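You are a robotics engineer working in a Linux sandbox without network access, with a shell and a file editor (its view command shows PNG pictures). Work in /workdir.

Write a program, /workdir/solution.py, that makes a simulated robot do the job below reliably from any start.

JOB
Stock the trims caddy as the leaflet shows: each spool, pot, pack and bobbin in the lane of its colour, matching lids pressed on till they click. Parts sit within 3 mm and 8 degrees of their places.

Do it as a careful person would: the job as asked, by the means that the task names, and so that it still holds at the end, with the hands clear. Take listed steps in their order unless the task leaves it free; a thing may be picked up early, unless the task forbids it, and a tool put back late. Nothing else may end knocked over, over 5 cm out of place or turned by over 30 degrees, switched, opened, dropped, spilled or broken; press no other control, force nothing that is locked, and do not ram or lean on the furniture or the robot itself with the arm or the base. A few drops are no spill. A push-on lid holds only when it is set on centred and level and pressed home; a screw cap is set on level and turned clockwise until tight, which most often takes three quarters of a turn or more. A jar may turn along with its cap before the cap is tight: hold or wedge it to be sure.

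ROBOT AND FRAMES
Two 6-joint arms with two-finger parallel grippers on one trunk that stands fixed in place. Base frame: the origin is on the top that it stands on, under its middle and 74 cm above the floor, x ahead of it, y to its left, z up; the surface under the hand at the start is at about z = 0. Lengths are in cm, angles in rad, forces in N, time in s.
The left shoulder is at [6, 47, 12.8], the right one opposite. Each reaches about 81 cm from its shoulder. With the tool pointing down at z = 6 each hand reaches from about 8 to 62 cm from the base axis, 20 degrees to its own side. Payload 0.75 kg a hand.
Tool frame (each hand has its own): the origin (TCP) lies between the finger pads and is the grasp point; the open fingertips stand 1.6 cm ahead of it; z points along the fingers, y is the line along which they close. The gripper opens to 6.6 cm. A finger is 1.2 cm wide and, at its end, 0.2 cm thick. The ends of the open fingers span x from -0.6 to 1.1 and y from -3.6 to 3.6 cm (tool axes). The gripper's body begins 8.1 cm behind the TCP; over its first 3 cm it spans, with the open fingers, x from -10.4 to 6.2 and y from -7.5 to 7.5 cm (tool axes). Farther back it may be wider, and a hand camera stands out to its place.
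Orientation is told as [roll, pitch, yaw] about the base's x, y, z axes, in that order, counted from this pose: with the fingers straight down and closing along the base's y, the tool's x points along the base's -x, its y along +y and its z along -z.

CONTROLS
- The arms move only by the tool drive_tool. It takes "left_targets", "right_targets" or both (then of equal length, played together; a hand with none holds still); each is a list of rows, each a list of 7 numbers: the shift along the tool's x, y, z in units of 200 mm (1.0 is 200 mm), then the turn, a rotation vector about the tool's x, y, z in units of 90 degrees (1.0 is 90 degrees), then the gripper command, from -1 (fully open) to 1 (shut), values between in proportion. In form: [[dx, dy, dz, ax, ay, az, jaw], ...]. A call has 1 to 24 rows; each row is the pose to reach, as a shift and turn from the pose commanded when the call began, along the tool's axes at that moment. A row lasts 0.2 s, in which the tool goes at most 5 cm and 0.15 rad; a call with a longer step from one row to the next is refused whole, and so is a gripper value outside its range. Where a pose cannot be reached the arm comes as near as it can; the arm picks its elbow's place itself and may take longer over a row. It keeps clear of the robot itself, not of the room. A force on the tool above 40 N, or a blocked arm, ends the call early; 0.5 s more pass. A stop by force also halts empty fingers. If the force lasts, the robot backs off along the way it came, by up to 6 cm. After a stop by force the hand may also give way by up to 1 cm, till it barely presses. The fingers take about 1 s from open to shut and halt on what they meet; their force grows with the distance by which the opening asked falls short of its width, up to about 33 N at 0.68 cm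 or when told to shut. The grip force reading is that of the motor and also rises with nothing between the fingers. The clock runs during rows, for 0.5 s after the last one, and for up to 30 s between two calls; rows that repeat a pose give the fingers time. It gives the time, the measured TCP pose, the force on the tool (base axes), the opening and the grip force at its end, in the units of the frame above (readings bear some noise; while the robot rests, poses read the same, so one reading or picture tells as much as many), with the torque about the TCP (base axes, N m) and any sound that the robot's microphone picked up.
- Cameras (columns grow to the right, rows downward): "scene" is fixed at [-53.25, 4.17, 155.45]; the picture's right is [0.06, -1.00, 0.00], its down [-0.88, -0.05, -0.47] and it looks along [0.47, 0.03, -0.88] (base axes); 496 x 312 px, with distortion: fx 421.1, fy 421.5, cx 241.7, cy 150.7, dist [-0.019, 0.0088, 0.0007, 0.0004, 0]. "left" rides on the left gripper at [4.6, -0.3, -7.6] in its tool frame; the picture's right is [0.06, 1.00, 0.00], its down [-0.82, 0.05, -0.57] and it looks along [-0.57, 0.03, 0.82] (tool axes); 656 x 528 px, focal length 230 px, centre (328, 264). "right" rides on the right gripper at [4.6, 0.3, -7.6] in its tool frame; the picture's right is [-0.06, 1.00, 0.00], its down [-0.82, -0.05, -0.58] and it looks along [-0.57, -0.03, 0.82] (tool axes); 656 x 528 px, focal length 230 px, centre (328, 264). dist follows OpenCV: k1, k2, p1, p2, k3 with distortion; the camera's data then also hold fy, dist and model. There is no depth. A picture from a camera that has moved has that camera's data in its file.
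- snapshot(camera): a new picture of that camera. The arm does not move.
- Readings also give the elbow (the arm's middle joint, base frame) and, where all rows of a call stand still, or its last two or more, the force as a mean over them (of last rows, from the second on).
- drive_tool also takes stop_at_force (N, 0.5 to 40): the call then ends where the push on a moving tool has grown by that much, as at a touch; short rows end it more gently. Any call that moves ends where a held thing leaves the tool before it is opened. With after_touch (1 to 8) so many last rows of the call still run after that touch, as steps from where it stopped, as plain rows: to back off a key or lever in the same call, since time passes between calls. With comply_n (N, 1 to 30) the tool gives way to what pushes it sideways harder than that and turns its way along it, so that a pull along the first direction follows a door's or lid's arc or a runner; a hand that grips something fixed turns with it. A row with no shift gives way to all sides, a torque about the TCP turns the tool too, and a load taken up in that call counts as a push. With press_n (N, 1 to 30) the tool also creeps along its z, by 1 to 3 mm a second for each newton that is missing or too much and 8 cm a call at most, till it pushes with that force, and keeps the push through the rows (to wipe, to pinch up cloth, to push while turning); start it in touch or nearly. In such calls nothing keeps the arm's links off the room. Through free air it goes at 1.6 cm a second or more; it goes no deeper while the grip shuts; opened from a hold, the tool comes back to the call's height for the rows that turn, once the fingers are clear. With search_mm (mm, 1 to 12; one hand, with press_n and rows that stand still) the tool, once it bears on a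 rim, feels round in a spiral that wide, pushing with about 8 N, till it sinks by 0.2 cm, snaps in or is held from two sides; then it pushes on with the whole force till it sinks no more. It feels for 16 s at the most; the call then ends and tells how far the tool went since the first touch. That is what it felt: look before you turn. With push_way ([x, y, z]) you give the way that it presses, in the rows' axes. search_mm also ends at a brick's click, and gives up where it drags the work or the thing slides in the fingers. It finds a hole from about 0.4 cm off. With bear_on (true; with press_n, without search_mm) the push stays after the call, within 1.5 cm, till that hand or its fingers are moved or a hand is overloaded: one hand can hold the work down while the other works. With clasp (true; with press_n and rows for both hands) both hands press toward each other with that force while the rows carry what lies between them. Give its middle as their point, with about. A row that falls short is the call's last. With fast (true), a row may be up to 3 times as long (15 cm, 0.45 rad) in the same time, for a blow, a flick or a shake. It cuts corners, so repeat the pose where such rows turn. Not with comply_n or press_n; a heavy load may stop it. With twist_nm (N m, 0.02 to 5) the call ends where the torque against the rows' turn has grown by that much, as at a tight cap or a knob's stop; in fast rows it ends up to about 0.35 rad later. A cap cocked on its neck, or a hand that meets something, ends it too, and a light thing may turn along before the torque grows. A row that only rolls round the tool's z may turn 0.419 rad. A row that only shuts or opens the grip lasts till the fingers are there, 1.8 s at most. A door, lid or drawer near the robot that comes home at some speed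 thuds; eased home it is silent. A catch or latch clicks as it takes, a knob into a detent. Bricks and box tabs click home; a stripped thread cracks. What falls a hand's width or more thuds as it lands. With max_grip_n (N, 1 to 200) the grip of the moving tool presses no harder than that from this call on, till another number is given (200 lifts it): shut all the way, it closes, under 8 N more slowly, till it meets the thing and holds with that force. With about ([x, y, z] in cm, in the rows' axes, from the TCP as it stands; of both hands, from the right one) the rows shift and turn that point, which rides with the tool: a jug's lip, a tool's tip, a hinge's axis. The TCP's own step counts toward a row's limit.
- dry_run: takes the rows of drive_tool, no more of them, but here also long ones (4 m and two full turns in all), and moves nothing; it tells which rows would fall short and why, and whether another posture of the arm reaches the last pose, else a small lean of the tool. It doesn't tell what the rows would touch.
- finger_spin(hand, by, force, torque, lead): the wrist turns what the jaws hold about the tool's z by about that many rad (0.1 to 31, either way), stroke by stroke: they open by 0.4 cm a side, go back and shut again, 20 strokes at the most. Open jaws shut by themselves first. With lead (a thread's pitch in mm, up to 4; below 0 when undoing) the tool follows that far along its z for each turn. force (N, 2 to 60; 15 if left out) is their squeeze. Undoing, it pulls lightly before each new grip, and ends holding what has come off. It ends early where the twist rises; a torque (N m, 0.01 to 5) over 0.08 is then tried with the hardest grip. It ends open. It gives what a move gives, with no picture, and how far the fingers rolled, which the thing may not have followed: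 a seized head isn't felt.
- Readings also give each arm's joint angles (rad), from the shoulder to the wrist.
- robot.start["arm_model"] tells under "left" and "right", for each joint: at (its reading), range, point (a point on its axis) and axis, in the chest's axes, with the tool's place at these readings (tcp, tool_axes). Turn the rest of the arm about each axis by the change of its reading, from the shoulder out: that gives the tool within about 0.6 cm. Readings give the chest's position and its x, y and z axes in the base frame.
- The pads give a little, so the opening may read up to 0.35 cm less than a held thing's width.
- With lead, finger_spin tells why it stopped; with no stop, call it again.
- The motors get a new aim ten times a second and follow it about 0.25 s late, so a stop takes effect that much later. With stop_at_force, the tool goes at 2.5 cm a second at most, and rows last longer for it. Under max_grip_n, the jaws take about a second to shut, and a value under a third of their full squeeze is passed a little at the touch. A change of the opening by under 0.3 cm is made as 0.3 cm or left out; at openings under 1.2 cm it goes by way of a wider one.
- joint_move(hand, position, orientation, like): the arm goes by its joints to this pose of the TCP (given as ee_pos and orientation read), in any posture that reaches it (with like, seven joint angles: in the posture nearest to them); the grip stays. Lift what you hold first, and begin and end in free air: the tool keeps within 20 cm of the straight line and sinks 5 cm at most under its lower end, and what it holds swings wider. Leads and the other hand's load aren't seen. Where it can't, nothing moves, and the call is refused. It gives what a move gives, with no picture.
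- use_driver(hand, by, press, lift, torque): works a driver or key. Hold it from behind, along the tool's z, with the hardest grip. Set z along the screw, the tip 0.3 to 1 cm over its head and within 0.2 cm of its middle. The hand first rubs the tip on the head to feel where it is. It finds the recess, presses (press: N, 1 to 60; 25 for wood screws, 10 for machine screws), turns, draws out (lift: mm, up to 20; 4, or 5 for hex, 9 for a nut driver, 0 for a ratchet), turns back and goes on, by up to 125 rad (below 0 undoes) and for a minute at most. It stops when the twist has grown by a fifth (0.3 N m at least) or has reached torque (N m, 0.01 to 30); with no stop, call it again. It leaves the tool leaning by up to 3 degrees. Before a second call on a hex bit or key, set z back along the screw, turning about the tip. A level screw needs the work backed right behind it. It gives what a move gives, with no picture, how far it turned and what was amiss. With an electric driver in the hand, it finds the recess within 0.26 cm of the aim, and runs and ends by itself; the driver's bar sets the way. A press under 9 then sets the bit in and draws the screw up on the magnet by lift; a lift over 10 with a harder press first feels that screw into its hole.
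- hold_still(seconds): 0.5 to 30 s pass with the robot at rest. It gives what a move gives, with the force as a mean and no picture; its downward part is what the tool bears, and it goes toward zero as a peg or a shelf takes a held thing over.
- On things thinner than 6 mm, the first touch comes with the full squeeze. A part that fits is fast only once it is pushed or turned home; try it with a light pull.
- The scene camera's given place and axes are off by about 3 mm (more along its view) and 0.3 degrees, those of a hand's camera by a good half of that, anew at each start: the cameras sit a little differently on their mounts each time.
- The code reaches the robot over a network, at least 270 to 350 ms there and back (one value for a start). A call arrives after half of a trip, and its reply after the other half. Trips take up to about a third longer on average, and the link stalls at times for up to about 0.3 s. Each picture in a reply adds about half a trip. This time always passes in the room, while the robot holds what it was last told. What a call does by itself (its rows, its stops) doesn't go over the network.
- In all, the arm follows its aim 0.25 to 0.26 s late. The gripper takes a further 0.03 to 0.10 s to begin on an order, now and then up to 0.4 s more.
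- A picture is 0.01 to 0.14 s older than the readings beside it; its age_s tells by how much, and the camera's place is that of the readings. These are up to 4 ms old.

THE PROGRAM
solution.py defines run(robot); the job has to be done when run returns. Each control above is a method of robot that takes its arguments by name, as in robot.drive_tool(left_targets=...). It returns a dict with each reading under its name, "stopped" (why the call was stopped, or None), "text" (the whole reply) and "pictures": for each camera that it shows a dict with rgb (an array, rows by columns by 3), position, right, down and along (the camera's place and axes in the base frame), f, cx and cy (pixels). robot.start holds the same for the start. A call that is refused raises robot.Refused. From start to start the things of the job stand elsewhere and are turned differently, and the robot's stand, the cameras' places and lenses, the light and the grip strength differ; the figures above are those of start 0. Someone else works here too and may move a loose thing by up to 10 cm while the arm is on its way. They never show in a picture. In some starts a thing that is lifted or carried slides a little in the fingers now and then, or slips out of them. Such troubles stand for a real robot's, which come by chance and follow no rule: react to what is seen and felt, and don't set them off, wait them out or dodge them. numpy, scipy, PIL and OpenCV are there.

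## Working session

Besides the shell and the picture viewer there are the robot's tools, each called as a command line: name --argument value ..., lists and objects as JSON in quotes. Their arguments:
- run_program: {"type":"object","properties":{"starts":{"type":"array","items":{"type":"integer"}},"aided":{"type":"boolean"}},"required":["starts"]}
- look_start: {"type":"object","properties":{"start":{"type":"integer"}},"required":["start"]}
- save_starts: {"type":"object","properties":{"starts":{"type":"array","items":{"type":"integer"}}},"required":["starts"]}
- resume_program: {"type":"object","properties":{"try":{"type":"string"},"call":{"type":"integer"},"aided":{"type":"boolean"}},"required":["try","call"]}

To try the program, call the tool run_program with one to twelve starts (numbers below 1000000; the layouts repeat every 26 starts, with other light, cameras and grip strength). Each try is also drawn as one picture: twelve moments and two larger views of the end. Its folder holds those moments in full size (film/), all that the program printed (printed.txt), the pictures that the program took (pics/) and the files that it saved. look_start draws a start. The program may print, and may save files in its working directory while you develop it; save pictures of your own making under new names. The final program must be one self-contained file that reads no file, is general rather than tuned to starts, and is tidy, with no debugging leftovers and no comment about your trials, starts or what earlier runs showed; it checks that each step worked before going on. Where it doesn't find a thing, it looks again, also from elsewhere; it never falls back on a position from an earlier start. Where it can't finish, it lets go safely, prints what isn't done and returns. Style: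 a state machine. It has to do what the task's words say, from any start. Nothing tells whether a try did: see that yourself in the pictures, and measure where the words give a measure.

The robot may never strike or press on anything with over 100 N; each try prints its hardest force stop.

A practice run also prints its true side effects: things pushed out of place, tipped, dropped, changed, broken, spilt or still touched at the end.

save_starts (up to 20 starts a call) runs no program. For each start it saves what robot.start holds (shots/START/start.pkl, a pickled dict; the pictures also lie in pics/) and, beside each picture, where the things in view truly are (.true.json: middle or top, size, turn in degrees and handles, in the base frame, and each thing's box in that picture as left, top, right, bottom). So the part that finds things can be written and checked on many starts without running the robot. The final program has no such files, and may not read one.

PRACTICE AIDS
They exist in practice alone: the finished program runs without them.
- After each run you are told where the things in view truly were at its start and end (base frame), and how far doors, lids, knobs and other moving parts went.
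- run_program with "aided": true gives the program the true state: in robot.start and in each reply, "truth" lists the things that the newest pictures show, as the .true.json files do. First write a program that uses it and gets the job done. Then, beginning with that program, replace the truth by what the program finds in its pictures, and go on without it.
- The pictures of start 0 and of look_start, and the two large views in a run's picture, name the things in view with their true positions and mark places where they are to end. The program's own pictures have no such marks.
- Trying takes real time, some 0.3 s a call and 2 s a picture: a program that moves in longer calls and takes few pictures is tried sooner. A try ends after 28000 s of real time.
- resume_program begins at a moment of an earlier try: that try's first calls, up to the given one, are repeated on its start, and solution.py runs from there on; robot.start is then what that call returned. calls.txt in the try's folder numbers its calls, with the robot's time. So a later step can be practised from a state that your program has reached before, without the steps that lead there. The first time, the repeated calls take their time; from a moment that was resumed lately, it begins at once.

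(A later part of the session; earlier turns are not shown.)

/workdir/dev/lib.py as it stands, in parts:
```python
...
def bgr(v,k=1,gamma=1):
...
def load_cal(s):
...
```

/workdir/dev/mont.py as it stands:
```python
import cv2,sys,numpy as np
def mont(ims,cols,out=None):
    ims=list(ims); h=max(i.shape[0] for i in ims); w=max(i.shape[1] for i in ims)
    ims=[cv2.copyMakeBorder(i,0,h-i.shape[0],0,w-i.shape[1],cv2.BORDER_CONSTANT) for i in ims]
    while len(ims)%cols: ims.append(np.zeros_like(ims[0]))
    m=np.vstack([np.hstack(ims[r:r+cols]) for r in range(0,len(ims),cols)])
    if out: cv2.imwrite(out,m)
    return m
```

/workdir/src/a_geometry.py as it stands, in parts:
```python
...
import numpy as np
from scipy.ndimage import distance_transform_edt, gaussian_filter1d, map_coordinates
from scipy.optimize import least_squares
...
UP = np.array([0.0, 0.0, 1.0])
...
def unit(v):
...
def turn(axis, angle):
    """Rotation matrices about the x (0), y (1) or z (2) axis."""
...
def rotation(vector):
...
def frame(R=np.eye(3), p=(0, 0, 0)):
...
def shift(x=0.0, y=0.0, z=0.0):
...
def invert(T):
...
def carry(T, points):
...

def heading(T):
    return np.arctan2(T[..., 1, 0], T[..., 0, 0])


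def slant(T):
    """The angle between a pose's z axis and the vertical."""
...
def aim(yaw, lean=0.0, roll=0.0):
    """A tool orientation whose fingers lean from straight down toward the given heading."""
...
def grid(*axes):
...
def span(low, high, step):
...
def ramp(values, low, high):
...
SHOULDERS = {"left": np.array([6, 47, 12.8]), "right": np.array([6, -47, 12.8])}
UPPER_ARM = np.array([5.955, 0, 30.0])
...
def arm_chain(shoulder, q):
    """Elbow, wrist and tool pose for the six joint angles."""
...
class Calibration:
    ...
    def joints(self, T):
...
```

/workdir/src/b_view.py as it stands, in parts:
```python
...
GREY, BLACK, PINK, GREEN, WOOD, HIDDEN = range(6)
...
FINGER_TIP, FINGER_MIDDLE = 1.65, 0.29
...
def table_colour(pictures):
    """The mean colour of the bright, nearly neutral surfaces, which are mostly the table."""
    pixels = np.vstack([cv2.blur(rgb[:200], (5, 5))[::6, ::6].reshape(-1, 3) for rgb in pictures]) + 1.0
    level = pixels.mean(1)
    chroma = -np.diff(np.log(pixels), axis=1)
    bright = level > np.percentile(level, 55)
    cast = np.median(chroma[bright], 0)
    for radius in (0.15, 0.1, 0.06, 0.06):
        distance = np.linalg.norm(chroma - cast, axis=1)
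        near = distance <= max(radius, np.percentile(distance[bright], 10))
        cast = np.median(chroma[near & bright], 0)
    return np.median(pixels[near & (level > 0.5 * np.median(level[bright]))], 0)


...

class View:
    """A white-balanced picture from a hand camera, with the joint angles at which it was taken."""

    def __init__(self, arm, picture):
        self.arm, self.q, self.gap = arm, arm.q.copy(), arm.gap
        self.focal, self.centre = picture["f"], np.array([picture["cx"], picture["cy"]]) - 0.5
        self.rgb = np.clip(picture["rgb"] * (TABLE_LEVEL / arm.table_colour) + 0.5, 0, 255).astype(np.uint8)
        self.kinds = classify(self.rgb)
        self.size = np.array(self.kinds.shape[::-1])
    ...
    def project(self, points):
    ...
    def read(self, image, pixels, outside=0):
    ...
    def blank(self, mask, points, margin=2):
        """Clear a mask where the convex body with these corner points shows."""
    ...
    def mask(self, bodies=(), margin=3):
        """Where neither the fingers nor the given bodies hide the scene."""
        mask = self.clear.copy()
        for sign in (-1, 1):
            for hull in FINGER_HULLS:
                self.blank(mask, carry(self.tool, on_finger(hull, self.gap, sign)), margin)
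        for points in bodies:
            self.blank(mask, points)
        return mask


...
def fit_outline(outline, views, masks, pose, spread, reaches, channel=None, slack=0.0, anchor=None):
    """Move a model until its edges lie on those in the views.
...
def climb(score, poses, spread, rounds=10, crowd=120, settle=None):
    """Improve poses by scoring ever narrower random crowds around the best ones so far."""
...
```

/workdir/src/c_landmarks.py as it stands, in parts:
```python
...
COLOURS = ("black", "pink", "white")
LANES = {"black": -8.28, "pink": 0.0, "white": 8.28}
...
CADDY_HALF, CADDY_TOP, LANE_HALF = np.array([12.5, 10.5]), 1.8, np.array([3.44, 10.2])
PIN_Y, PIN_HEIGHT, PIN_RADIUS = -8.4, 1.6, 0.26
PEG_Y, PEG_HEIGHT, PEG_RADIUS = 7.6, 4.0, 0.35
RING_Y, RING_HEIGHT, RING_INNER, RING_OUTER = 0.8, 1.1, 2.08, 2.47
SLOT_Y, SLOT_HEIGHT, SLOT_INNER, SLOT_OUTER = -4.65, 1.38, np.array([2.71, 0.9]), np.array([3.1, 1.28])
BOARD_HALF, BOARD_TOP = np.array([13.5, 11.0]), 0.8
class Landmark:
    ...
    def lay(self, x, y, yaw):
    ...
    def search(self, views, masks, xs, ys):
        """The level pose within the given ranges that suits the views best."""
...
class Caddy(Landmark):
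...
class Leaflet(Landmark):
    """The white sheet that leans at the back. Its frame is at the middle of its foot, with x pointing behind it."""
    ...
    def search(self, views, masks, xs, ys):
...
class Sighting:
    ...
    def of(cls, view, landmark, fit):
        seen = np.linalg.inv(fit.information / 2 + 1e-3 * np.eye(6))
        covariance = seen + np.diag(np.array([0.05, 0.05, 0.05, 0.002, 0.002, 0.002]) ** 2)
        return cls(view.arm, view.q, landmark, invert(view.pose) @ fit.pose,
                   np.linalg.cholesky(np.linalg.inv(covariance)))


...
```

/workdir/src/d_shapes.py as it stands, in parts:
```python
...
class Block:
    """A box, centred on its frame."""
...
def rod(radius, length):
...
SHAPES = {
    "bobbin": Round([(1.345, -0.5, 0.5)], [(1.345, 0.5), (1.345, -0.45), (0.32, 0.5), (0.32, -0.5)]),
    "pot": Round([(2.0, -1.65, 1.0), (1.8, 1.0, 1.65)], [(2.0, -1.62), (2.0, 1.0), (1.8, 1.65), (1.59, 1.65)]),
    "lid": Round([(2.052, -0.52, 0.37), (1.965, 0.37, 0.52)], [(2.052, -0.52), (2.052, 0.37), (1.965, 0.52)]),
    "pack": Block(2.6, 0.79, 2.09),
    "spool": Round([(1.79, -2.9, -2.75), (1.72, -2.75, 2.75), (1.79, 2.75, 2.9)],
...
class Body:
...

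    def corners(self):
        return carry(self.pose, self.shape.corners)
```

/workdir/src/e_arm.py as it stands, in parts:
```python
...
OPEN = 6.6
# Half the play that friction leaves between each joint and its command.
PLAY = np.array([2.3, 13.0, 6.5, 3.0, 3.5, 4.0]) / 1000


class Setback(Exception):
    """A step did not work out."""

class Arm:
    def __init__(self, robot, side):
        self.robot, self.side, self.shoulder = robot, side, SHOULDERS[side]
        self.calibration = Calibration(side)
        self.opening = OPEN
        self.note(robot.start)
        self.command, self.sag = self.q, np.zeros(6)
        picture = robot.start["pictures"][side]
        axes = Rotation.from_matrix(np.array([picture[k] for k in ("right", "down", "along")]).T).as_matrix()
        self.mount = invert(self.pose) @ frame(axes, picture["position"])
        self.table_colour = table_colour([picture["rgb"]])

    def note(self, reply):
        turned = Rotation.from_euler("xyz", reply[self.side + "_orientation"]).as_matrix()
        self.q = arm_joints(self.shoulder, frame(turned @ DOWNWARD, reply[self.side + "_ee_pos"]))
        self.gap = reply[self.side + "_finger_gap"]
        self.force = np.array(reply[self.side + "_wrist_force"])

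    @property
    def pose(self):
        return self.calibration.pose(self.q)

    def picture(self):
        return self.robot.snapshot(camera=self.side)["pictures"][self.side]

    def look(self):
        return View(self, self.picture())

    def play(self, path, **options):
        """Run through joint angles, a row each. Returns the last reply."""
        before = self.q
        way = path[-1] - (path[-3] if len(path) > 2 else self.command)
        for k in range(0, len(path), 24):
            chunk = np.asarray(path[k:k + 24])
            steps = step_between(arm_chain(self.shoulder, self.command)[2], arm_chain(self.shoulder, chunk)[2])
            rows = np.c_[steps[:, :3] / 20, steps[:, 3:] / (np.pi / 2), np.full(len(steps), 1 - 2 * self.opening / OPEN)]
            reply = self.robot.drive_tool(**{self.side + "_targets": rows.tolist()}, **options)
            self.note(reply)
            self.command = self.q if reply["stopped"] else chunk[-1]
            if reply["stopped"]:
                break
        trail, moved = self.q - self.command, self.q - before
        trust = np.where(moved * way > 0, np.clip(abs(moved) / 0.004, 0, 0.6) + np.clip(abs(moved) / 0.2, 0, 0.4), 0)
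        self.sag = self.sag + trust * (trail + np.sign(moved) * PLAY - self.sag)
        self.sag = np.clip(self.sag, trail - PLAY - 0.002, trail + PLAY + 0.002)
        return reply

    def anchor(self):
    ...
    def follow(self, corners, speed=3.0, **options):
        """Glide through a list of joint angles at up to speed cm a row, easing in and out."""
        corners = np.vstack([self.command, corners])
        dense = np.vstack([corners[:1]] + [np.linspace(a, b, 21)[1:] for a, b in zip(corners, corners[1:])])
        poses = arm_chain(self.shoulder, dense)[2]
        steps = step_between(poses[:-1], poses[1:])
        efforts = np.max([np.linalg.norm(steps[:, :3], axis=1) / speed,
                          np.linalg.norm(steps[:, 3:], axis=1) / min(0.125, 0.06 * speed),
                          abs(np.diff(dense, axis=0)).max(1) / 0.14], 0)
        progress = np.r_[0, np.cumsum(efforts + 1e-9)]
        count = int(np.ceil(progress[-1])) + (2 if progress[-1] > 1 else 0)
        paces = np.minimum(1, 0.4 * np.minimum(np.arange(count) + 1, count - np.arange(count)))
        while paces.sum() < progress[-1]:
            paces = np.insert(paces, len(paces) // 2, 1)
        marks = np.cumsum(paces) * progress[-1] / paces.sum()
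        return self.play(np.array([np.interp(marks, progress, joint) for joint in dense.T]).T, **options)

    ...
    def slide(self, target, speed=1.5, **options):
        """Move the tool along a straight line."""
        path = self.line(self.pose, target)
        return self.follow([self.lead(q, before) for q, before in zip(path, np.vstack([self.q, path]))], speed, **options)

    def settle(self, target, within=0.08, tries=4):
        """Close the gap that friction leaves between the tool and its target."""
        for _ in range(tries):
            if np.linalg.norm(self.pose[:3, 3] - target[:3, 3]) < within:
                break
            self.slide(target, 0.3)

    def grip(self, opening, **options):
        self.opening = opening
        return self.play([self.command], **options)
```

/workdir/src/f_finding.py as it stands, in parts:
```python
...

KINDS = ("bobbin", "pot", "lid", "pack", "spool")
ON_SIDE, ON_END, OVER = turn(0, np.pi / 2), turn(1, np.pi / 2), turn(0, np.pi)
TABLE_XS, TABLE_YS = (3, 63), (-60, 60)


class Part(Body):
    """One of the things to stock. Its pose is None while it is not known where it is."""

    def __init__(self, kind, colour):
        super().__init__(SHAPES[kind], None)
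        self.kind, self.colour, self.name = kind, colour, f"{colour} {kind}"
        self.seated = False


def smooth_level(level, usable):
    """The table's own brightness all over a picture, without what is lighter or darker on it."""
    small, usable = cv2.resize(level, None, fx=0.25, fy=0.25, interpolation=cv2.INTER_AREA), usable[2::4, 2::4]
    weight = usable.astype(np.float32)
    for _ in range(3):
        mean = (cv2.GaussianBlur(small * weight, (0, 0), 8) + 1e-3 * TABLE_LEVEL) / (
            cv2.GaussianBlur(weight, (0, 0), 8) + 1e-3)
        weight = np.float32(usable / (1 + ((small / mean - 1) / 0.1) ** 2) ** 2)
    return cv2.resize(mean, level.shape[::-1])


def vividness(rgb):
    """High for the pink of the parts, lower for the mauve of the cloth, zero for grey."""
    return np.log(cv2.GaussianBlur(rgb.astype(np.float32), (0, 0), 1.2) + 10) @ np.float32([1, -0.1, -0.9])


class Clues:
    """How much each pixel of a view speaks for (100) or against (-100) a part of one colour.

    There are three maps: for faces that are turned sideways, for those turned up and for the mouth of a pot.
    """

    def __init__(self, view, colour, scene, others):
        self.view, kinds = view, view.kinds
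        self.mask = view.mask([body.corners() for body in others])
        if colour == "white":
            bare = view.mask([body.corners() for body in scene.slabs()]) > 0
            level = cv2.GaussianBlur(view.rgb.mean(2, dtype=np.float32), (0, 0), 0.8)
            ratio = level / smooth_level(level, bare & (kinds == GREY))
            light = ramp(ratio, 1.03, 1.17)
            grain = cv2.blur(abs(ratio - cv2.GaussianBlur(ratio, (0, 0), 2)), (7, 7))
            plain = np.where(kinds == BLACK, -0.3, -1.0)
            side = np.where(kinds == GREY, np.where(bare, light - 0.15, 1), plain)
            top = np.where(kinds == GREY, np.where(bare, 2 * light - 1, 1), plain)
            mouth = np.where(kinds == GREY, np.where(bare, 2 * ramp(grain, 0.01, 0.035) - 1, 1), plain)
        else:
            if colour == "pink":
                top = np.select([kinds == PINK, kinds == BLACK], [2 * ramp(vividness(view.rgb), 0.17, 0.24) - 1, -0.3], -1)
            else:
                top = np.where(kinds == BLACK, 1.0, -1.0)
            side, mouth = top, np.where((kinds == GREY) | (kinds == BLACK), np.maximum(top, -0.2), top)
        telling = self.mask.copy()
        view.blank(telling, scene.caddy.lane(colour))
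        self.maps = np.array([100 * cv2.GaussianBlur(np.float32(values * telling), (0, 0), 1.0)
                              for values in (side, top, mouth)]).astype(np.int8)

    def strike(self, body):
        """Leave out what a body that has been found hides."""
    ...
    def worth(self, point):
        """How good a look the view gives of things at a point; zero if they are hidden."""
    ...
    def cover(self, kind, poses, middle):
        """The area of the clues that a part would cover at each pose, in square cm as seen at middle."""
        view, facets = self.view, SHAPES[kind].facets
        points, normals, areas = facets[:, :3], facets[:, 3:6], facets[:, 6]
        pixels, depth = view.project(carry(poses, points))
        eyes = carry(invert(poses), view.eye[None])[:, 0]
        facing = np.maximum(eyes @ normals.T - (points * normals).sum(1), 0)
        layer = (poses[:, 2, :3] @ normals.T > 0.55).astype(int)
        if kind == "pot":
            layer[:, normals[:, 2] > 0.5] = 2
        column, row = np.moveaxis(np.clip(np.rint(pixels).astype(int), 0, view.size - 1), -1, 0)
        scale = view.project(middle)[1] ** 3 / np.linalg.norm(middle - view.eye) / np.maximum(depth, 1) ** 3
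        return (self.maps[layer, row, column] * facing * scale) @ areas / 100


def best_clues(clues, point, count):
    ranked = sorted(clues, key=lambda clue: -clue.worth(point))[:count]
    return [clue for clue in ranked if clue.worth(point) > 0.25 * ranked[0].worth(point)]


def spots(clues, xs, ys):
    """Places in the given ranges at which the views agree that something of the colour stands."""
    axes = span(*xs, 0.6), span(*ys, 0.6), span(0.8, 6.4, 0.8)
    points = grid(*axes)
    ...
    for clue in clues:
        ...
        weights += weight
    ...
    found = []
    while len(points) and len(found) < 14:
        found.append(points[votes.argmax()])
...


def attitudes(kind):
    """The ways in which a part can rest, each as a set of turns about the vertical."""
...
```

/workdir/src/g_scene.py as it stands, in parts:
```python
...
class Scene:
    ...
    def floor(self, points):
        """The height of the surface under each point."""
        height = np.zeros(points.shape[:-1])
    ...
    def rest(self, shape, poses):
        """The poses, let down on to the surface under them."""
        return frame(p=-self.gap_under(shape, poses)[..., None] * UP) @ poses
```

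View /workdir/runs/010_start0/film.png

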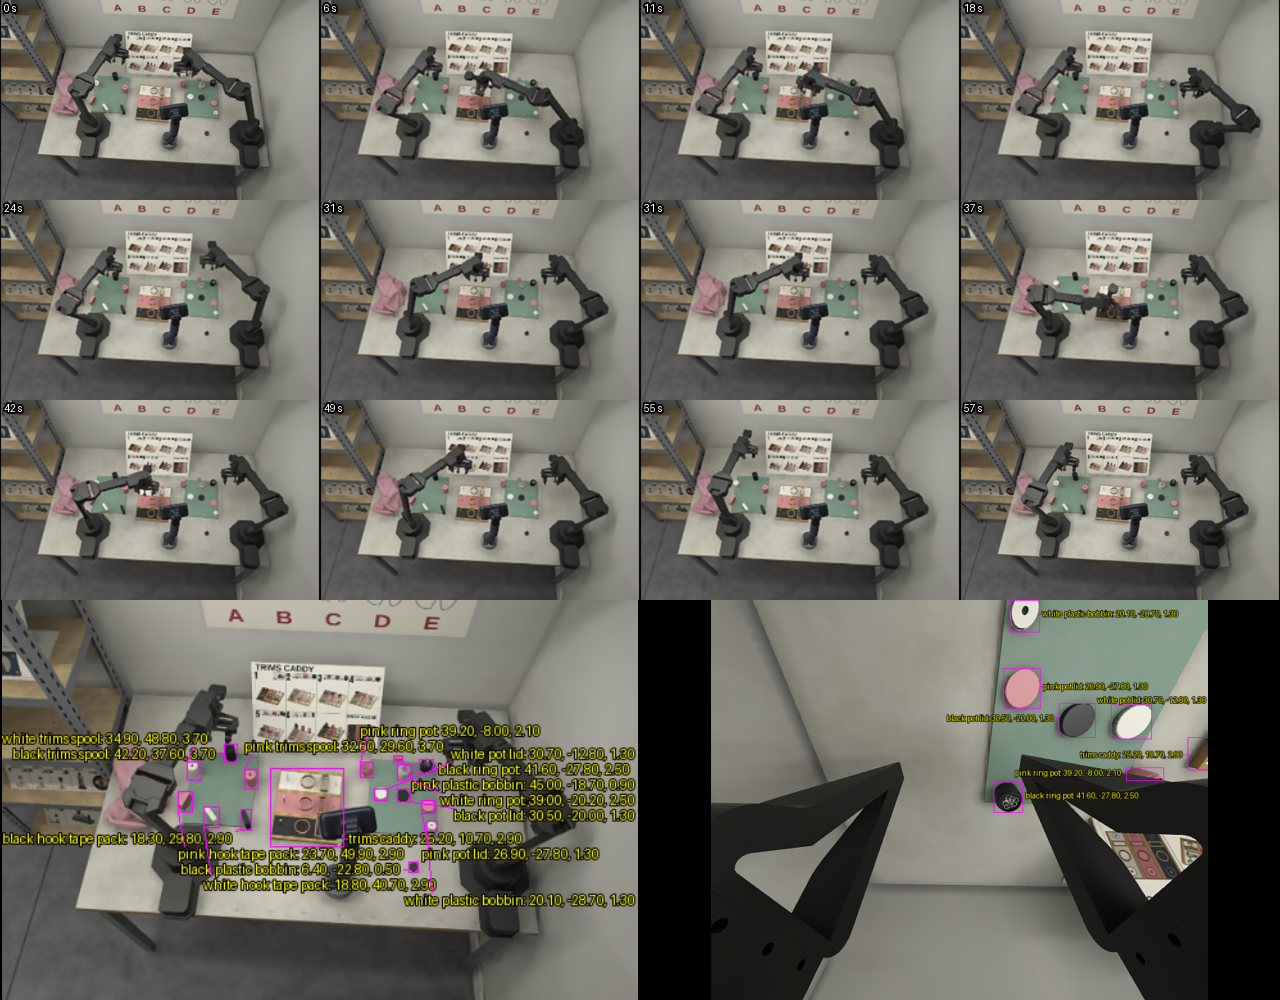

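```bash
cd /workdir && python - <<'E'
s=open('src/a_geometry.py').read()
s=s.replace("from scipy.ndimage import distance_transform_edt, gaussian_filter1d, map_coordinates","from scipy.ndimage import distance_transform_edt, gaussian_filter1d, label, map_coordinates")
s=s.replace('''def heading(T):''','''def covariance(pose, about, sigmas):
    """The covariance, in a pose's own axes, of independent shifts and turns along the axes of another frame."""
    D = invert(pose) @ about
    R = D[:3, :3]
    J = np.block([[R, np.cross(D[:3, 3], R.T).T], [np.zeros((3, 3)), R]])
    return J @ np.diag(np.square(sigmas)) @ J.T


def heading(T):''')
s=s.replace('''def heading(T):''','''def distance(A, B):
    return np.linalg.norm(A[..., :3, 3] - B[..., :3, 3], axis=-1)


def heading(T):''')
open('src/a_geometry.py','w').write(s)

s=open('src/b_view.py').read()
s=s.replace('''        distance = np.linalg.norm(chroma - cast, axis=1)
        near = distance <= max(radius, np.percentile(distance[bright], 10))''','''        tint = np.linalg.norm(chroma - cast, axis=1)
        near = tint <= max(radius, np.percentile(tint[bright], 10))''')
s=s.replace('''        for points in bodies:
            self.blank(mask, points)
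        return mask''','''        for body in bodies:
            self.blank(mask, body.corners())
        return mask''')
open('src/b_view.py','w').write(s)

s=open('src/c_landmarks.py').read()
s=s.replace('''        covariance = seen + np.diag''','''        spread = seen + np.diag''').replace('''        return cls(view.arm, view.q, landmark, invert(view.pose) @ fit.pose,
                   np.linalg.cholesky(np.linalg.inv(covariance)))''','''        return cls(view.arm, view.q, landmark, invert(view.pose) @ fit.pose, np.linalg.cholesky(np.linalg.inv(spread)))''')
open('src/c_landmarks.py','w').write(s)

s=open('src/d_shapes.py').read()
s=s.replace('''    def corners(self):
        return carry(self.pose, self.shape.corners)
''','''    def corners(self):
        return carry(self.pose, self.shape.corners)


def standing(shape, base):
    return Body(shape, base @ shift(z=shape.half[2]))


def link(start, end, radius):
    along = unit(end - start)
    across = unit(np.cross(along, (0.1, 1, 0.01)))
    axes = np.c_[across, np.cross(along, across), along]
    return Body(rod(radius, np.linalg.norm(end - start) + radius), frame(axes, (start + end) / 2))
''')
open('src/d_shapes.py','w').write(s)

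s=open('src/e_arm.py').read()
s=s.replace('''PLAY = np.array([2.3, 13.0, 6.5, 3.0, 3.5, 4.0]) / 1000
''','''PLAY = np.array([2.3, 13.0, 6.5, 3.0, 3.5, 4.0]) / 1000
# The hand behind the fingers, as opposite corners of boxes in the tool frame: rail, bracket, camera and motor.
HAND_BOXES = np.array([[[-2.3, -7.5, -10.5], [2.3, 7.5, -8.1]], [[-10.8, -2.1, -13.0], [-3.5, 2.1, -9.6]],
                       [[3.2, -2.5, -11.2], [6.2, 2.5, -7.9]], [[-3.3, -3.3, -17.0], [3.3, 3.3, -12.0]]])
''')
s=s.replace('''        self.opening = OPEN
        self.note(robot.start)
''','''        self.opening, self.adrift, self.snapped = OPEN, True, False
        self.note(robot.start)
''')
s=s.replace('''        self.force = np.array(reply[self.side + "_wrist_force"])
''','''        self.force = np.array(reply[self.side + "_wrist_force"])
        self.snapped |= any(sound in str(reply.get("heard")) for sound in ("snap", "click"))
''')
s=s.replace('''    def picture(self):
        return self.robot.snapshot(camera=self.side)["pictures"][self.side]

    def look(self):
        return View(self, self.picture())

    def play(self, path, **options):
        """Run through joint angles, a row each. Returns the last reply."""''','''    @property
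    def holding(self):
        return self.opening == 0 and self.gap > 0.5

    def joint_points(self, q):
        """The bend in the upper arm, the elbow and the wrist."""
        elbow, wrist, _ = arm_chain(self.shoulder, q)
        bend = elbow - (turn(2, q[..., 0]) @ turn(1, q[..., 1]))[..., 0] * UPPER_ARM[0]
        return bend, elbow, wrist

    def links(self):
        bend, elbow, wrist = self.joint_points(self.q)
        fingers = [[-2.4, -6, -8], [3.1, 6, FINGER_TIP]]
        boxes = [Body(Block(*(high - low) / 2), self.pose @ shift(*(high + low) / 2))
                 for low, high in np.vstack([HAND_BOXES, [fingers]])]
        return [link(self.shoulder, bend, 4.0), link(bend, wrist, 4.5)] + boxes

    def picture(self):
        return self.robot.snapshot(camera=self.side)["pictures"][self.side]

    def play(self, path, **options):
        """Run through joint angles, a row each. A stop is a setback, unless the options ask for contact."""''')
s=s.replace('''            self.command = self.q if reply["stopped"] else chunk[-1]
            if reply["stopped"]:
                break
''','''            if reply["stopped"] or "press_n" in options:
                self.command, self.adrift = self.q, True
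                if options:
                    return
                raise Setback(reply["stopped"].split(";")[0])
            self.command = chunk[-1]
''').replace('''        self.sag = np.clip(self.sag, trail - PLAY - 0.002, trail + PLAY + 0.002)
        return reply
''','''        self.sag = np.clip(self.sag, trail - PLAY - 0.002, trail + PLAY + 0.002)
''').replace('''        self.command = self.q
        angles''','''        self.command, self.adrift = self.q, False
        angles''').replace("return self.play(np","self.play(np").replace("return self.follow(","self.follow(")
s=s.replace('''    def grip(self, opening, **options):
        self.opening = opening
        return self.play([self.command], **options)''','''    def grip(self, opening):
        self.opening = opening
        self.play([self.command])

    def press(self, force, **options):
        """Push straight down."""
        self.play([self.command] * 5, press_n=force, push_way=(-self.pose[2, :3]).tolist(), **options)''')
s=s.replace("if np.linalg.norm(self.pose[:3, 3] - target[:3, 3]) < within:","if distance(self.pose, target) < within:")
open('src/e_arm.py','w').write(s)
E
cat > src/f_scene.py <<'E'


# ---------------------------------------------------------------- what is known of the table

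KINDS = ("bobbin", "pot", "lid", "pack", "spool")
# For each kind: its place along the lane, its middle's height over the caddy and how deep its foot goes in.
SEATS = {"bobbin": (PIN_Y, 0.5, PIN_HEIGHT), "pot": (RING_Y, 1.65, RING_HEIGHT), "lid": (RING_Y, 3.05, 0.77),
         "pack": (SLOT_Y, 2.09, SLOT_HEIGHT), "spool": (PEG_Y, 2.9, PEG_HEIGHT)}
FITTINGS = ((PIN_Y, rod(PIN_RADIUS, PIN_HEIGHT)), (RING_Y, rod(RING_OUTER, RING_HEIGHT)),
            (SLOT_Y, Block(*SLOT_OUTER, SLOT_HEIGHT / 2)), (PEG_Y, rod(PEG_RADIUS, PEG_HEIGHT)))
TRAY, BOARD, SHEET = Block(*CADDY_HALF, CADDY_TOP / 2), Block(*BOARD_HALF, BOARD_TOP / 2), Block(1.0, 21.0, 14.9)
STAND = [standing(rod(4.8, 10), shift()), standing(rod(3.0, 50), shift())] + [
    standing(shape, shift(*shoulder[:2])) for shoulder in SHOULDERS.values() for shape in (rod(11, 2.5), rod(6.8, 17))]
TABLE_XS, TABLE_HALF_WIDTH, WALL_BEHIND_LEAFLET = (3, 63), 68, 19


class Part(Body):
    """One of the things to stock. Its pose is None while it is not known where it is."""

    def __init__(self, kind, colour):
        super().__init__(SHAPES[kind], None)
        self.kind, self.colour, self.name = kind, colour, f"{colour} {kind}"
        self.seat, self.depth = shift(LANES[colour], *SEATS[kind][:2]), SEATS[kind][2]
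        self.seated, self.last_seen = False, None
        self.setbacks, self.failed_grasps = 0, []


class Heap:
    """The cloth, as the cells of a 1 cm grid that look mauve from every side."""

    def __init__(self, views):
        axes = span(5, 65, 1), span(-75, 75, 1), span(0.5, 8.5, 1)
        points = grid(*axes)
        mauve, seen = np.zeros(len(points)), np.zeros(len(points))
        for view in views:
            dull = np.uint8((view.kinds == PINK) & (vividness(view.rgb) < 0.21))
            dull = cv2.morphologyEx(cv2.medianBlur(dull, 7), cv2.MORPH_CLOSE, np.ones((9, 9), np.uint8))
            pixels, depth = view.project(points)
            telling = (view.read(view.mask() & (dull | (view.kinds != BLACK)), pixels) > 0) & (depth > 3)
            seen += telling
            mauve += telling & (view.read(dull, pixels) > 0)
        full = ((mauve >= 2) & (mauve > 0.85 * seen)).reshape([len(axis) for axis in axes])
        lumps = label(full)[0]
        full &= np.bincount(lumps.ravel())[lumps] > 150
        self.origin = points[0]
        self.cells = points[full.ravel()] if full.any() else np.array([[0, 0, -50.0]])
        self.field = distance_transform_edt(~np.pad(full, ((0, 0), (0, 0), (0, 6)))) - 0.5

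    def corners(self):
        return self.cells

    def distance(self, points):
        return map_coordinates(self.field, (points - self.origin).T, order=1, mode="nearest")


class Scene:
    def __init__(self, robot):
        self.arms = [Arm(robot, side) for side in ("right", "left")]
        self.parts = [Part(kind, colour) for kind in KINDS for colour in COLOURS]
        self.caddy, self.boards, self.leaflet, self.cloth = Caddy(), [], Leaflet(), None

    def look(self, arm):
        view = View(arm, arm.picture())
        for body in STAND + arm.links()[:1] + self.other(arm).links():
            view.blank(view.clear, carry(body.pose, body.shape.skin))
        return view

    def other(self, arm):
        return self.arms[1 - self.arms.index(arm)]

    def part(self, kind, colour):
        return next(part for part in self.parts if (part.kind, part.colour) == (kind, colour))

    def known(self, *left_out):
        return [part for part in self.parts if part.pose is not None and part not in left_out]

    def sides(self):
        """The table's right and left edge; close ones until the leaflet at its middle has been seen."""
        if self.leaflet.pose is None:
            return np.array([-58.0, 58.0])
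        return self.leaflet.pose[1, 3] + TABLE_HALF_WIDTH * np.array([-1, 1])

    def sheet(self):
        if self.leaflet.pose is None:
            return []
        return [standing(SHEET, self.leaflet.pose @ frame(turn(1, Leaflet.lean)) @ shift(SHEET.half[0]))]

    def slabs(self):
        marks = [(self.caddy, TRAY)] + [(board, BOARD) for board in self.boards]
        return [Body(shape, mark.pose @ shift(z=-shape.half[2])) for mark, shape in marks if mark.pose is not None]

    def obstacles(self, arm, *left_out):
        walls = [Body(Block(80, 5, 60), shift(30, y + 5 * np.sign(y), 50)) for y in self.sides()]
        bodies = STAND + walls + self.slabs() + self.sheet() + self.known(*left_out) + self.other(arm).links()
        if self.caddy.pose is not None:
            bodies += [standing(shape, self.caddy.pose @ shift(x, y)) for x in LANES.values() for y, shape in FITTINGS]
        if self.leaflet.pose is not None:
            bodies += [self.cloth, standing(Block(9.7, 21, 0.2), self.leaflet.pose @ shift(9.7)),
                       Body(Block(5, 80, 60), self.leaflet.pose @ shift(WALL_BEHIND_LEAFLET + 5, 0, 50))]
        return bodies

    def floor(self, points):
        """The height of the surface under each point."""
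        height = np.zeros(points.shape[:-1])
        for slab in self.slabs():
            inside = (abs((points - slab.pose[:3, 3]) @ slab.pose[:3, :2]) < slab.shape.half[:2]).all(-1)
            height = np.maximum(height, inside * 2 * slab.shape.half[2])
        return height

    def gap_under(self, shape, poses):
        points = carry(poses, shape.corners)
        return (points[..., 2] - self.floor(points)).min(-1)

    def rest(self, shape, poses):
        """The poses, let down on to the surface under them."""
        return frame(p=-self.gap_under(shape, poses)[..., None] * UP) @ poses

    def move_caddy(self, pose):
        """Take note of where the caddy now stands, with what it holds."""
        level = self.caddy.lay(*pose[:2, 3], heading(pose))
        for part in self.known():
            if part.seated:
                part.pose = level @ invert(self.caddy.pose) @ part.pose
        self.caddy.pose = level
E
rm src/g_scene.py; mv src/f_finding.py src/g_finding.py
python - <<'E'
s=open('/workdir/src/g_finding.py').read()
a=s.index('KINDS = ('); b=s.index('def smooth_level')
s=s[:a]+'''ON_SIDE, ON_END, OVER = turn(0, np.pi / 2), turn(1, np.pi / 2), turn(0, np.pi)
# Shares of a model's edges that have to show for a fit to be believed, and to be beyond doubt.
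FAIR, SURE = 0.45, 0.66


'''+s[b:]
s=s.replace("view.mask([body.corners() for body in others])","view.mask(others + scene.sheet())").replace("view.mask([body.corners() for body in scene.slabs()])","view.mask(scene.slabs())")
a=s.index('def attitudes')
s=s[:a]+'''def attitudes(kind, count=8):
    """The ways in which a part can rest, each as a set of turns about the vertical."""
    yaws = turn(2, np.arange(count) * np.pi / count)
    if kind == "pack":
        return [yaws, yaws @ ON_SIDE, yaws @ ON_END]
    if kind in ("pot", "lid"):
        yaws = np.vstack([yaws, turn(2, np.pi) @ yaws])
    return [np.eye(3)[None], yaws @ ON_SIDE]


def match(scene, kind, clues, poses, spread=(0.7, 0.2)):
    """The pose near one of the given ones at which a part covers the clues best, and the area that it covers."""
    middle = poses[:, :3, 3].mean(0)

    def score(crowd):
        afloat = np.maximum(abs(scene.gap_under(SHAPES[kind], crowd)) - 0.25, 0)
        return np.mean([clue.cover(kind, crowd, middle) for clue in clues], 0) - 2 * afloat ** 2

    best = poses[np.argsort(-score(poses))[:6]]
    return climb(score, best, np.repeat(spread, 3) * (1, 1, 1, 1, 1, kind == "pack"), 9, 60)


def sharpen(kind, clues, pose, spread=(0.3, 0.3, 0.3, 0.12, 0.12, 0.12), anchor=None):
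    """Fit a part's edges, from a pose that is roughly right. The spread is along the base's axes."""
    return fit_outline(SHAPES[kind].outline, [clue.view for clue in clues], [clue.mask for clue in clues], pose,
                       covariance(pose, frame(p=pose[:3, 3]), spread), (5, 4, 3, 2, 2), slack=0.12 * (len(clues) > 1),
                       anchor=anchor)


def label_up(clues, pose):
    """A pack's pose, turned over if need be so that the wide line of its label is at the top."""
    lead = 0.0
    for clue in clues:
        eye = carry(invert(pose), clue.view.eye[None])[0]
        face = np.sign(eye[1]) * SHAPES["pack"].half[1]
        level = np.log(cv2.GaussianBlur(clue.view.rgb[..., 1].astype(np.float32), (0, 0), 0.7) + 10)
        for side in (-1, 1):
            pixels = [clue.view.project(carry(pose, grid(side * span(1.45, 2.05, 0.1), [face], end * span(0.7, 1.5, 0.1))))[0]
                      for end in (1, -1)]
            if all(clue.view.read(clue.mask, patch).all() for patch in pixels):
                top, foot = (clue.view.read(level, patch).std() for patch in pixels)
                lead += (top - foot) * abs(eye[1]) ** 2 / np.linalg.norm(eye) ** 3
    return pose @ frame(OVER) if lead < 0 else pose


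def levelled(scene, part, pose):
    """The pose laid exactly flat, if the part all but lies so on one surface."""
    faces = np.vstack([np.eye(3), -np.eye(3)]) if part.kind == "pack" else np.array([UP, -UP, unit(pose[2, :3] * (1, 1, 0))])
    upmost = pose[:3, :3] @ faces[np.argmax(faces @ pose[2, :3])]
    flat = frame(rotation(np.cross(upmost, UP)) @ pose[:3, :3], pose[:3, 3])
    return flat if upmost[2] > np.cos(0.1) and abs(scene.gap_under(part.shape, flat)) < 0.35 else pose


def identify(scene, parts, clues, spot):
    """The part that the clues round a spot suit best, and its fit."""
    clues = best_clues(clues, spot, 6)
    places = spot + grid([-1, 0, 1], [-1, 0, 1], [0])
    merits = {}
    for part in parts if clues else ():
        starts = [scene.rest(part.shape, frame(R[:, None], places).reshape(-1, 4, 4)) for R in attitudes(part.kind)]
        pose, area = max((match(scene, part.kind, clues, poses) for poses in starts), key=lambda result: result[1])
        fit = sharpen(part.kind, clues, pose)
        if area > 1 and fit.support > FAIR and fit.count > 40:
            if part.kind == "pack":
                fit.pose = label_up(clues, fit.pose)
            elif part.kind in ("bobbin", "spool") and fit.pose[2, 2] < 0:
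                fit.pose = fit.pose @ frame(OVER)
            merits[fit.support ** 3 * area] = part, fit
    return merits[max(merits)] if merits else None


def find(scene, views, xs, ys):
    """Give a pose to each missing part that the views show within the ranges."""
    for colour in COLOURS:
        def missing():
            return [part for part in scene.parts if part.colour == colour and part.pose is None]

        def taken(point):
            return any(part.distance(point) < 1.0 for part in scene.known() if part.colour == colour)

        def accept(part, fit):
            if part.pose is None and not taken(fit.pose[:3, 3]):
                part.pose = levelled(scene, part, fit.pose)
                for clue in clues:
                    clue.strike(part)

        if not missing():
            continue
        clues = [Clues(view, colour, scene, scene.known()) for view in views]
        doubtful = []
        for spot in spots(clues, xs, ys):
            found = None if taken(spot) else identify(scene, missing(), clues, spot)
            if found and found[1].support > SURE:
                accept(*found)
            elif found:
                doubtful.append(found)
        for found in sorted(doubtful, key=lambda pair: -pair[1].support):
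            accept(*found)


def track(scene, part, views):
    """Fit a part again, from where it is believed to be."""
    clues = [Clues(view, part.colour, scene, scene.known(part)) for view in views]
    rough = match(scene, part.kind, clues, part.pose[None], (0.5, 0.04))[0]
    fits = [sharpen(part.kind, clues, start, (0.5, 0.5, 0.15, 0.03, 0.03, 0.1), part.pose) for start in (rough, part.pose)]
    return max(fits, key=lambda fit: fit.support)
'''
s=s.replace("while len(points) and len(found) < 14","while len(points) and len(found) < 18")
s=s.replace('''    ranked = sorted(clues, key=lambda clue: -clue.worth(point))[:count]
    return [clue for clue in ranked if clue.worth(point) > 0.25 * ranked[0].worth(point)]''','''    worths = np.array([clue.worth(point) for clue in clues])
    return [clues[k] for k in np.argsort(-worths)[:count] if worths[k] > 0.25 * worths.max()]''')
a=s.index('def vividness'); b=s.index('class Clues')
viv=s[a:b]; s=s[:a]+s[b:]
open('/workdir/src/g_finding.py','w').write(s)
t=open('/workdir/src/b_view.py').read().replace('class View:',viv+'class View:'); open('/workdir/src/b_view.py','w').write(t)
E
cat >> dev/lib.py <<'E'
def load_scene(s):
    arms,V,cad,boards,T=load_cal(s); sc=Scene.__new__(Scene); sc.caddy=cad; sc.boards=boards; sc.parts=[Part(k,c) for k in KINDS for c in COLOURS]; sc.arms=[]
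    for side in('right','left'):
        a=Arm.__new__(Arm); a.side=side; a.shoulder=SHOULDERS[side]; a.calibration=arms[side].calibration; a.mount=arms[side].mount; a.opening=OPEN; a.gap=OPEN
        a.q=a.command=a.calibration.joints(frame(aim(0),(32,42*np.sign(a.shoulder[1]),22))); sc.arms.append(a)
    vs=[v for v in V if v.tag!='start']
    for v in vs:
        for b in STAND: v.blank(v.clear,carry(b.pose,b.shape.skin))
    sc.leaflet=Leaflet(); sc.leaflet.pose=sc.leaflet.search(vs,[v.mask() for v in vs],(40,62),(-18,18)); sc.cloth=Heap(vs)
    return sc,vs,T
E
cat > dev/t_find.py <<'E'
exec(open('/workdir/dev/lib.py').read())
_id=identify; sup={}
def identify(*a):
    r=_id(*a)
    if r: sup.setdefault(r[0].name,[]).append(round(r[1].support,2))
    return r
for s in map(int,sys.argv[1:]):
    sc,vs,T=load_scene(s); t=time.time(); sup.clear(); find(sc,vs,TABLE_XS,sc.sides()*.88); out=[]
    for p in sc.parts:
        c,tr=T[p.kind,p.colour]
        if p.pose is None: out.append(p.name+' MISSING'); continue
        e=p.pose[:3,3]-c; dt=np.degrees(slant(p.pose))-tr['tilt']
        if abs(e).max()>.45 or abs(dt)>3.5 or len(sup[p.name])>1 or max(sup[p.name])<.6: out.append('%s %s %d/%d %s'%(p.name,e.round(1),np.degrees(slant(p.pose)),tr['tilt'],sup[p.name]))
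        if p.kind=='pack' and tr['tilt']>45: out.append('top %s'%p.pose[:2,2].round(1))
    C=sc.cloth.cells; print(s,round(time.time()-t),'s',len(C),C.min(0),C.max(0),'; '.join(out))
    pickle.dump(dict(poses=[p.pose for p in sc.parts]),open('dev/parts%d.pkl'%s,'wb'))
E
(python dev/t_find.py 0 1 3 4 6 > /tmp/o1 2>&1 & python dev/t_find.py 9 15 17 22 24 > /tmp/o2 2>&1; wait; cat /tmp/o1 /tmp/o2)
```

```text
0 11 s 2835 [14.  51.   0.5] [43.  75.   8.5] black pot [ 0.  -0.2 -0.1] 0/0 [np.float64(0.59), np.float64(0.6)]
1 13 s 3100 [21.  47.   0.5] [50.  75.   8.5] pink pot [-0.  -0.2  0. ] 19/20 [np.float64(0.55), np.float64(0.56)]; white pack [0.1 0.3 0.1] 0/0 [np.float64(0.64), np.float64(0.65)]
3 12 s 3338 [18.  41.   0.5] [49.  73.   8.5] black pot [ 0.1 -0.2 -0.1] 0/0 [np.float64(0.64), np.float64(0.64)]; top [-0.  1.]; white spool [-0.   0.1  0.1] 89/90 [np.float64(0.54), np.float64(0.78)]
4 10 s 3268 [19.  40.   0.5] [49.  65.   8.5] 
6 12 s 3356 [19.  48.   0.5] [49.  75.   8.5] pink bobbin MISSING
9 16 s 3323 [18.  45.   0.5] [48.  72.   8.5] black bobbin [ 0.7 78.6  0.8] 67/0 [np.float64(0.47)]; pink pot [ 0.  -0.2 -0.2] 0/0 [np.float64(0.57), np.float64(0.54)]; white pot [ 4.9 42.1  0.1] 113/0 [np.float64(0.61), np.float64(0.62), np.float64(0.49), np.float64(0.49), np.float64(0.72)]; top [0.6 0.8]
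15 12 s 3025 [19.  44.   0.5] [49.  72.   8.5] pink bobbin MISSING; black pot [-0.  -0.3 -0. ] 0/0 [np.float64(0.65), np.float64(0.65)]; white pot [32.7 35.6 -0.3] 112/18 [np.float64(0.54), np.float64(0.71)]; top [0.4 0.9]
17 13 s 3525 [19.  44.   0.5] [49.  71.   8.5] white pot [ 7.8 29.4  0.3] 115/16 [np.float64(0.59), np.float64(0.52), np.float64(0.8)]; top [-0.3  0.9]; top [-0.1  1. ]; white pack [-0.2  0.2  0. ] 12/13 [np.float64(0.65), np.float64(0.66)]
22 13 s 3320 [19.  44.   0.5] [49.  74.   8.5] pink bobbin [-0.  -0.1  0.1] 31/21 [np.float64(0.45)]; black pot [ 0.2 -0.1 -0. ] 0/0 [np.float64(0.59)]; pink lid [ 0.  -0.1  0. ] 15/14 [np.float64(0.65), np.float64(0.64)]; white pack [-0.1  0.1  0.1] 89/87 [np.float64(0.45), np.float64(0.76)]; top [0.6 0.8]
24 10 s 3492 [19.  35.   0.5] [50.  63.   8.5] 
```

```bash
cd /workdir && cat > /tmp/a.py <<'E'
exec(open('/workdir/dev/lib.py').read())
ims=[]
for s,kind,col in ((6,'bobbin','pink'),(15,'bobbin','pink'),(9,'bobbin','black'),(22,'bobbin','pink'),(17,'pot','white')):
    sc,vs,T=load_scene(s); p=T[kind,col][0]; clues=[Clues(v,col,sc,[]) for v in vs]; S=spots(clues,TABLE_XS,(-60,60)); d=[np.linalg.norm((x-p)[:2]) for x in S]
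    print(s,p,T[kind,col][1]['tilt'],len(S),np.argmin(d),round(min(d),1))
    cl=best_clues(clues,p,6); places=p+grid([-1,0,1],[-1,0,1],[0])
    for R in attitudes(kind):
        P,area=match(sc,kind,cl,sc.rest(SHAPES[kind],frame(R[:,None],places).reshape(-1,4,4))); f=sharpen(kind,cl,P); print('  ',round(area,1),np.degrees(slant(P)).round(),round(f.support,2),f.count,np.degrees(slant(f.pose)).round(),f.pose[:3,3]-p)
    for c in cl[:6]:
        u=np.clip(c.view.project(p)[0].astype(int),26,c.view.size-26); sl=np.s_[u[1]-26:u[1]+26,u[0]-26:u[0]+26]
        ims+=[cv2.resize(x,None,fx=2,fy=2) for x in (bgr(c.view)[sl],np.dstack([np.uint8(c.maps[k][sl].astype(int)+128) for k in range(3)]))]
    ims+=[ims[-1]*0]*(-len(ims)%12)
mont(ims,12,'v/a.png')
E
python /tmp/a.py
```

```text
6 [ 24.42 -11.4    1.2 ] 38 8 4 0.2
   1.0 3.0 0.7 586 36.0 [-0.06 -0.15 -0.09]
   1.1 105.0 0.29 460 102.0 [0.   0.09 0.24]
15 [ 30.05 -17.92   1.3 ] 0 8 4 0.1
   1.4 18.0 0.82 576 1.0 [-0.05 -0.16  0.11]
   1.6 95.0 0.31 435 94.0 [-0.05 -0.13  0.24]
9 [ 19.02 -29.67   0.5 ] 0 18 8 0.5
   1.7 5.0 0.79 291 4.0 [-0.17 -0.02 -0.2 ]
   1.8 102.0 0.35 231 102.0 [-0.05  0.06  0.3 ]
22 [ 46.07 -16.35   0.9 ] 21 10 2 0.2
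   3.0 9.0 0.75 591 21.0 [-0.   -0.13  0.05]
   2.9 105.0 0.34 458 109.0 [-0.06 -0.12  0.17]
17 [ 44.79 -40.95   2.1 ] 16 18 2 0.4
   12.2 18.0 0.59 1181 18.0 [-0.01 -0.13 -0.02]
   11.8 24.0 0.5 1187 20.0 [ 0.03 -0.13 -0.1 ]
```

View /workdir/v/a.png

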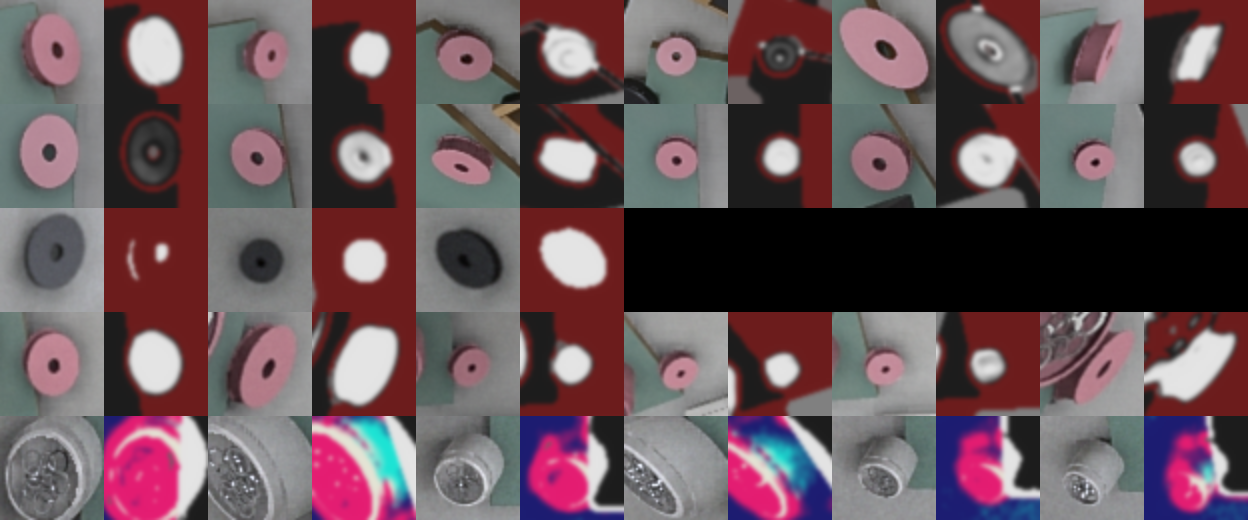

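```bash
cd /workdir && python - <<'E'
s=open('/workdir/src/g_finding.py').read()
a=s.index('        if colour == "white":'); b=s.index('        telling = self.mask.copy()')
s=s[:a]+'''        grey, black = kinds == GREY, kinds == BLACK
        if colour == "pink":
            off_cloth = view.mask([scene.cloth]) > 0
            pink = np.where(off_cloth, 1, 2 * ramp(vividness(view.rgb), 0.17, 0.24) - 1)
            side = top = np.select([kinds == PINK, black], [pink, -0.3], -1)
            mouth = np.where(grey, -0.2, top)
        else:
            bare = view.mask(scene.slabs()) > 0
            level = cv2.GaussianBlur(view.rgb.mean(2, dtype=np.float32), (0, 0), 0.8)
            ratio = level / smooth_level(level, bare & grey)
            if colour == "black":
                side = np.where(black, 1, -1)
                top = np.where(grey, 0.6 - 1.6 * ramp(ratio, 0.6, 0.85), side)
                mouth = np.where(grey, -0.2, side)
            else:
                light = np.where(bare, ramp(ratio, 1.03, 1.17), 1)
                grain = cv2.blur(abs(ratio - cv2.GaussianBlur(ratio, (0, 0), 2)), (7, 7))
                busy = np.where(bare, ramp(grain, 0.01, 0.035), 1)
                side, top, mouth = (np.select([grey, black], [values, -0.3], -1)
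                                    for values in (light - 0.15, 2 * light - 1, 2 * busy - 1))
'''+s[b:]
s=s.replace('''        """The area of the clues that a part would cover at each pose, in square cm as seen at middle."""''','''        """The area of the clues that a part covers at each pose and its whole area, in square cm as at middle."""''')
s=s.replace('''        return (self.maps[layer, row, column] * facing * scale) @ areas / 100''','''        return np.array([self.maps[layer, row, column] * facing * scale / 100, facing * scale]) @ areas''')
s=s.replace('''    """The pose near one of the given ones at which a part covers the clues best, and the area that it covers."""''','''    """The pose near one of the given ones at which a part covers the clues best."""''')
s=s.replace("np.mean([clue.cover(kind, crowd, middle) for clue in clues], 0) - 2","np.mean([clue.cover(kind, crowd, middle)[0] for clue in clues], 0) - 2")
s=s.replace('(1, 1, 1, 1, 1, kind == "pack"), 9, 60)','(1, 1, 1, 1, 1, kind == "pack"), 9, 60)[0]')
s=s.replace("(0.5, 0.04))[0]","(0.5, 0.04))")
a=s.index('    for part in parts if clues else ():'); b=s.index('def find(')
s=s[:a]+'''    for part in parts if clues else ():
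        for turns in attitudes(part.kind):
            starts = scene.rest(part.shape, frame(turns[:, None], places).reshape(-1, 4, 4))
            fit = sharpen(part.kind, clues, match(scene, part.kind, clues, starts))
            area, whole = np.mean([clue.cover(part.kind, fit.pose[None], spot)[:, 0] for clue in clues], 0)
            if area > 0.25 * whole and fit.support > FAIR:
                merits[fit.support ** 3 * area] = part, fit
    if not merits:
        return None
    part, fit = merits[max(merits)]
    if part.kind == "pack":
        fit.pose = label_up(clues, fit.pose)
    elif part.kind != "pot" and fit.pose[2, 2] < 0:
        fit.pose = fit.pose @ frame(OVER)
    return part, fit


'''+s[b:]
open('/workdir/src/g_finding.py','w').write(s)
s=open('/workdir/src/d_shapes.py').read()
s=s.replace('''    def corners(self):
        return carry(self.pose, self.shape.corners)''','''    def skin(self):
        return carry(self.pose, self.shape.skin)''')
open('/workdir/src/d_shapes.py','w').write(s)
import re
for f in ('b_view','f_scene','g_finding'):
    s=open(f'/workdir/src/{f}.py').read().replace('body.corners()','body.skin()').replace('def corners(self)','def skin(self)').replace('carry(body.pose, body.shape.skin)','body.skin()'); open(f'/workdir/src/{f}.py','w').write(s)
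E
sed -i 's/round(r\[1\].support,2)/round(float(r[1].support),2)/' dev/t_find.py
(python dev/t_find.py 0 1 3 4 6 > /tmp/o1 2>&1 & python dev/t_find.py 9 15 17 22 24 > /tmp/o2 2>&1; wait; cat /tmp/o1 /tmp/o2)
```

```text
0 15 s 2835 [14.  51.   0.5] [43.  75.   8.5] black bobbin [ 0.1 -0.1  0.6] 15/0 [0.73]; black pot [ 0.  -0.2 -0.1] 0/0 [0.59, 0.6]
1 18 s 3100 [21.  47.   0.5] [50.  75.   8.5] pink pot [-0.  -0.1  0. ] 21/20 [0.59, 0.62, 0.63]; white pack [0.1 0.2 0.1] 0/0 [0.61, 0.67]
3 18 s 3338 [18.  41.   0.5] [49.  73.   8.5] top [-0.  1.]; white spool [-0.   0.1  0.1] 89/90 [0.5, 0.78]
4 15 s 3268 [19.  40.   0.5] [49.  65.   8.5] 
6 18 s 3356 [19.  48.   0.5] [49.  75.   8.5] black pot [ 0.1 -0.  -0.1] 0/0 [0.65, 0.64]; pink pot [0.2 0.1 0. ] 0/0 [0.62, 0.61]
9 19 s 3323 [18.  45.   0.5] [48.  72.   8.5] pink pot [-0.  -0.2 -0.2] 0/0 [0.61, 0.58]; white pot [-0.1 -0.2 -0.1] 0/0 [0.61, 0.62]; top [0.6 0.8]
15 18 s 3025 [19.  44.   0.5] [49.  72.   8.5] black pot [-0.1 -0.2  0. ] 0/0 [0.64, 0.65]; white pot [-0.  -0.2 -0.1] 14/18 [0.54]; top [0.4 0.9]
17 20 s 3525 [19.  44.   0.5] [49.  71.   8.5] top [-0.3  0.9]; top [-0.1  1. ]; white pack [-0.2  0.2  0. ] 12/13 [0.65, 0.66]
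22 18 s 3320 [19.  44.   0.5] [49.  74.   8.5] black pot [ 0.2 -0.1 -0. ] 0/0 [0.59]; top [0.6 0.8]
24 12 s 3492 [19.  35.   0.5] [50.  63.   8.5] 
```

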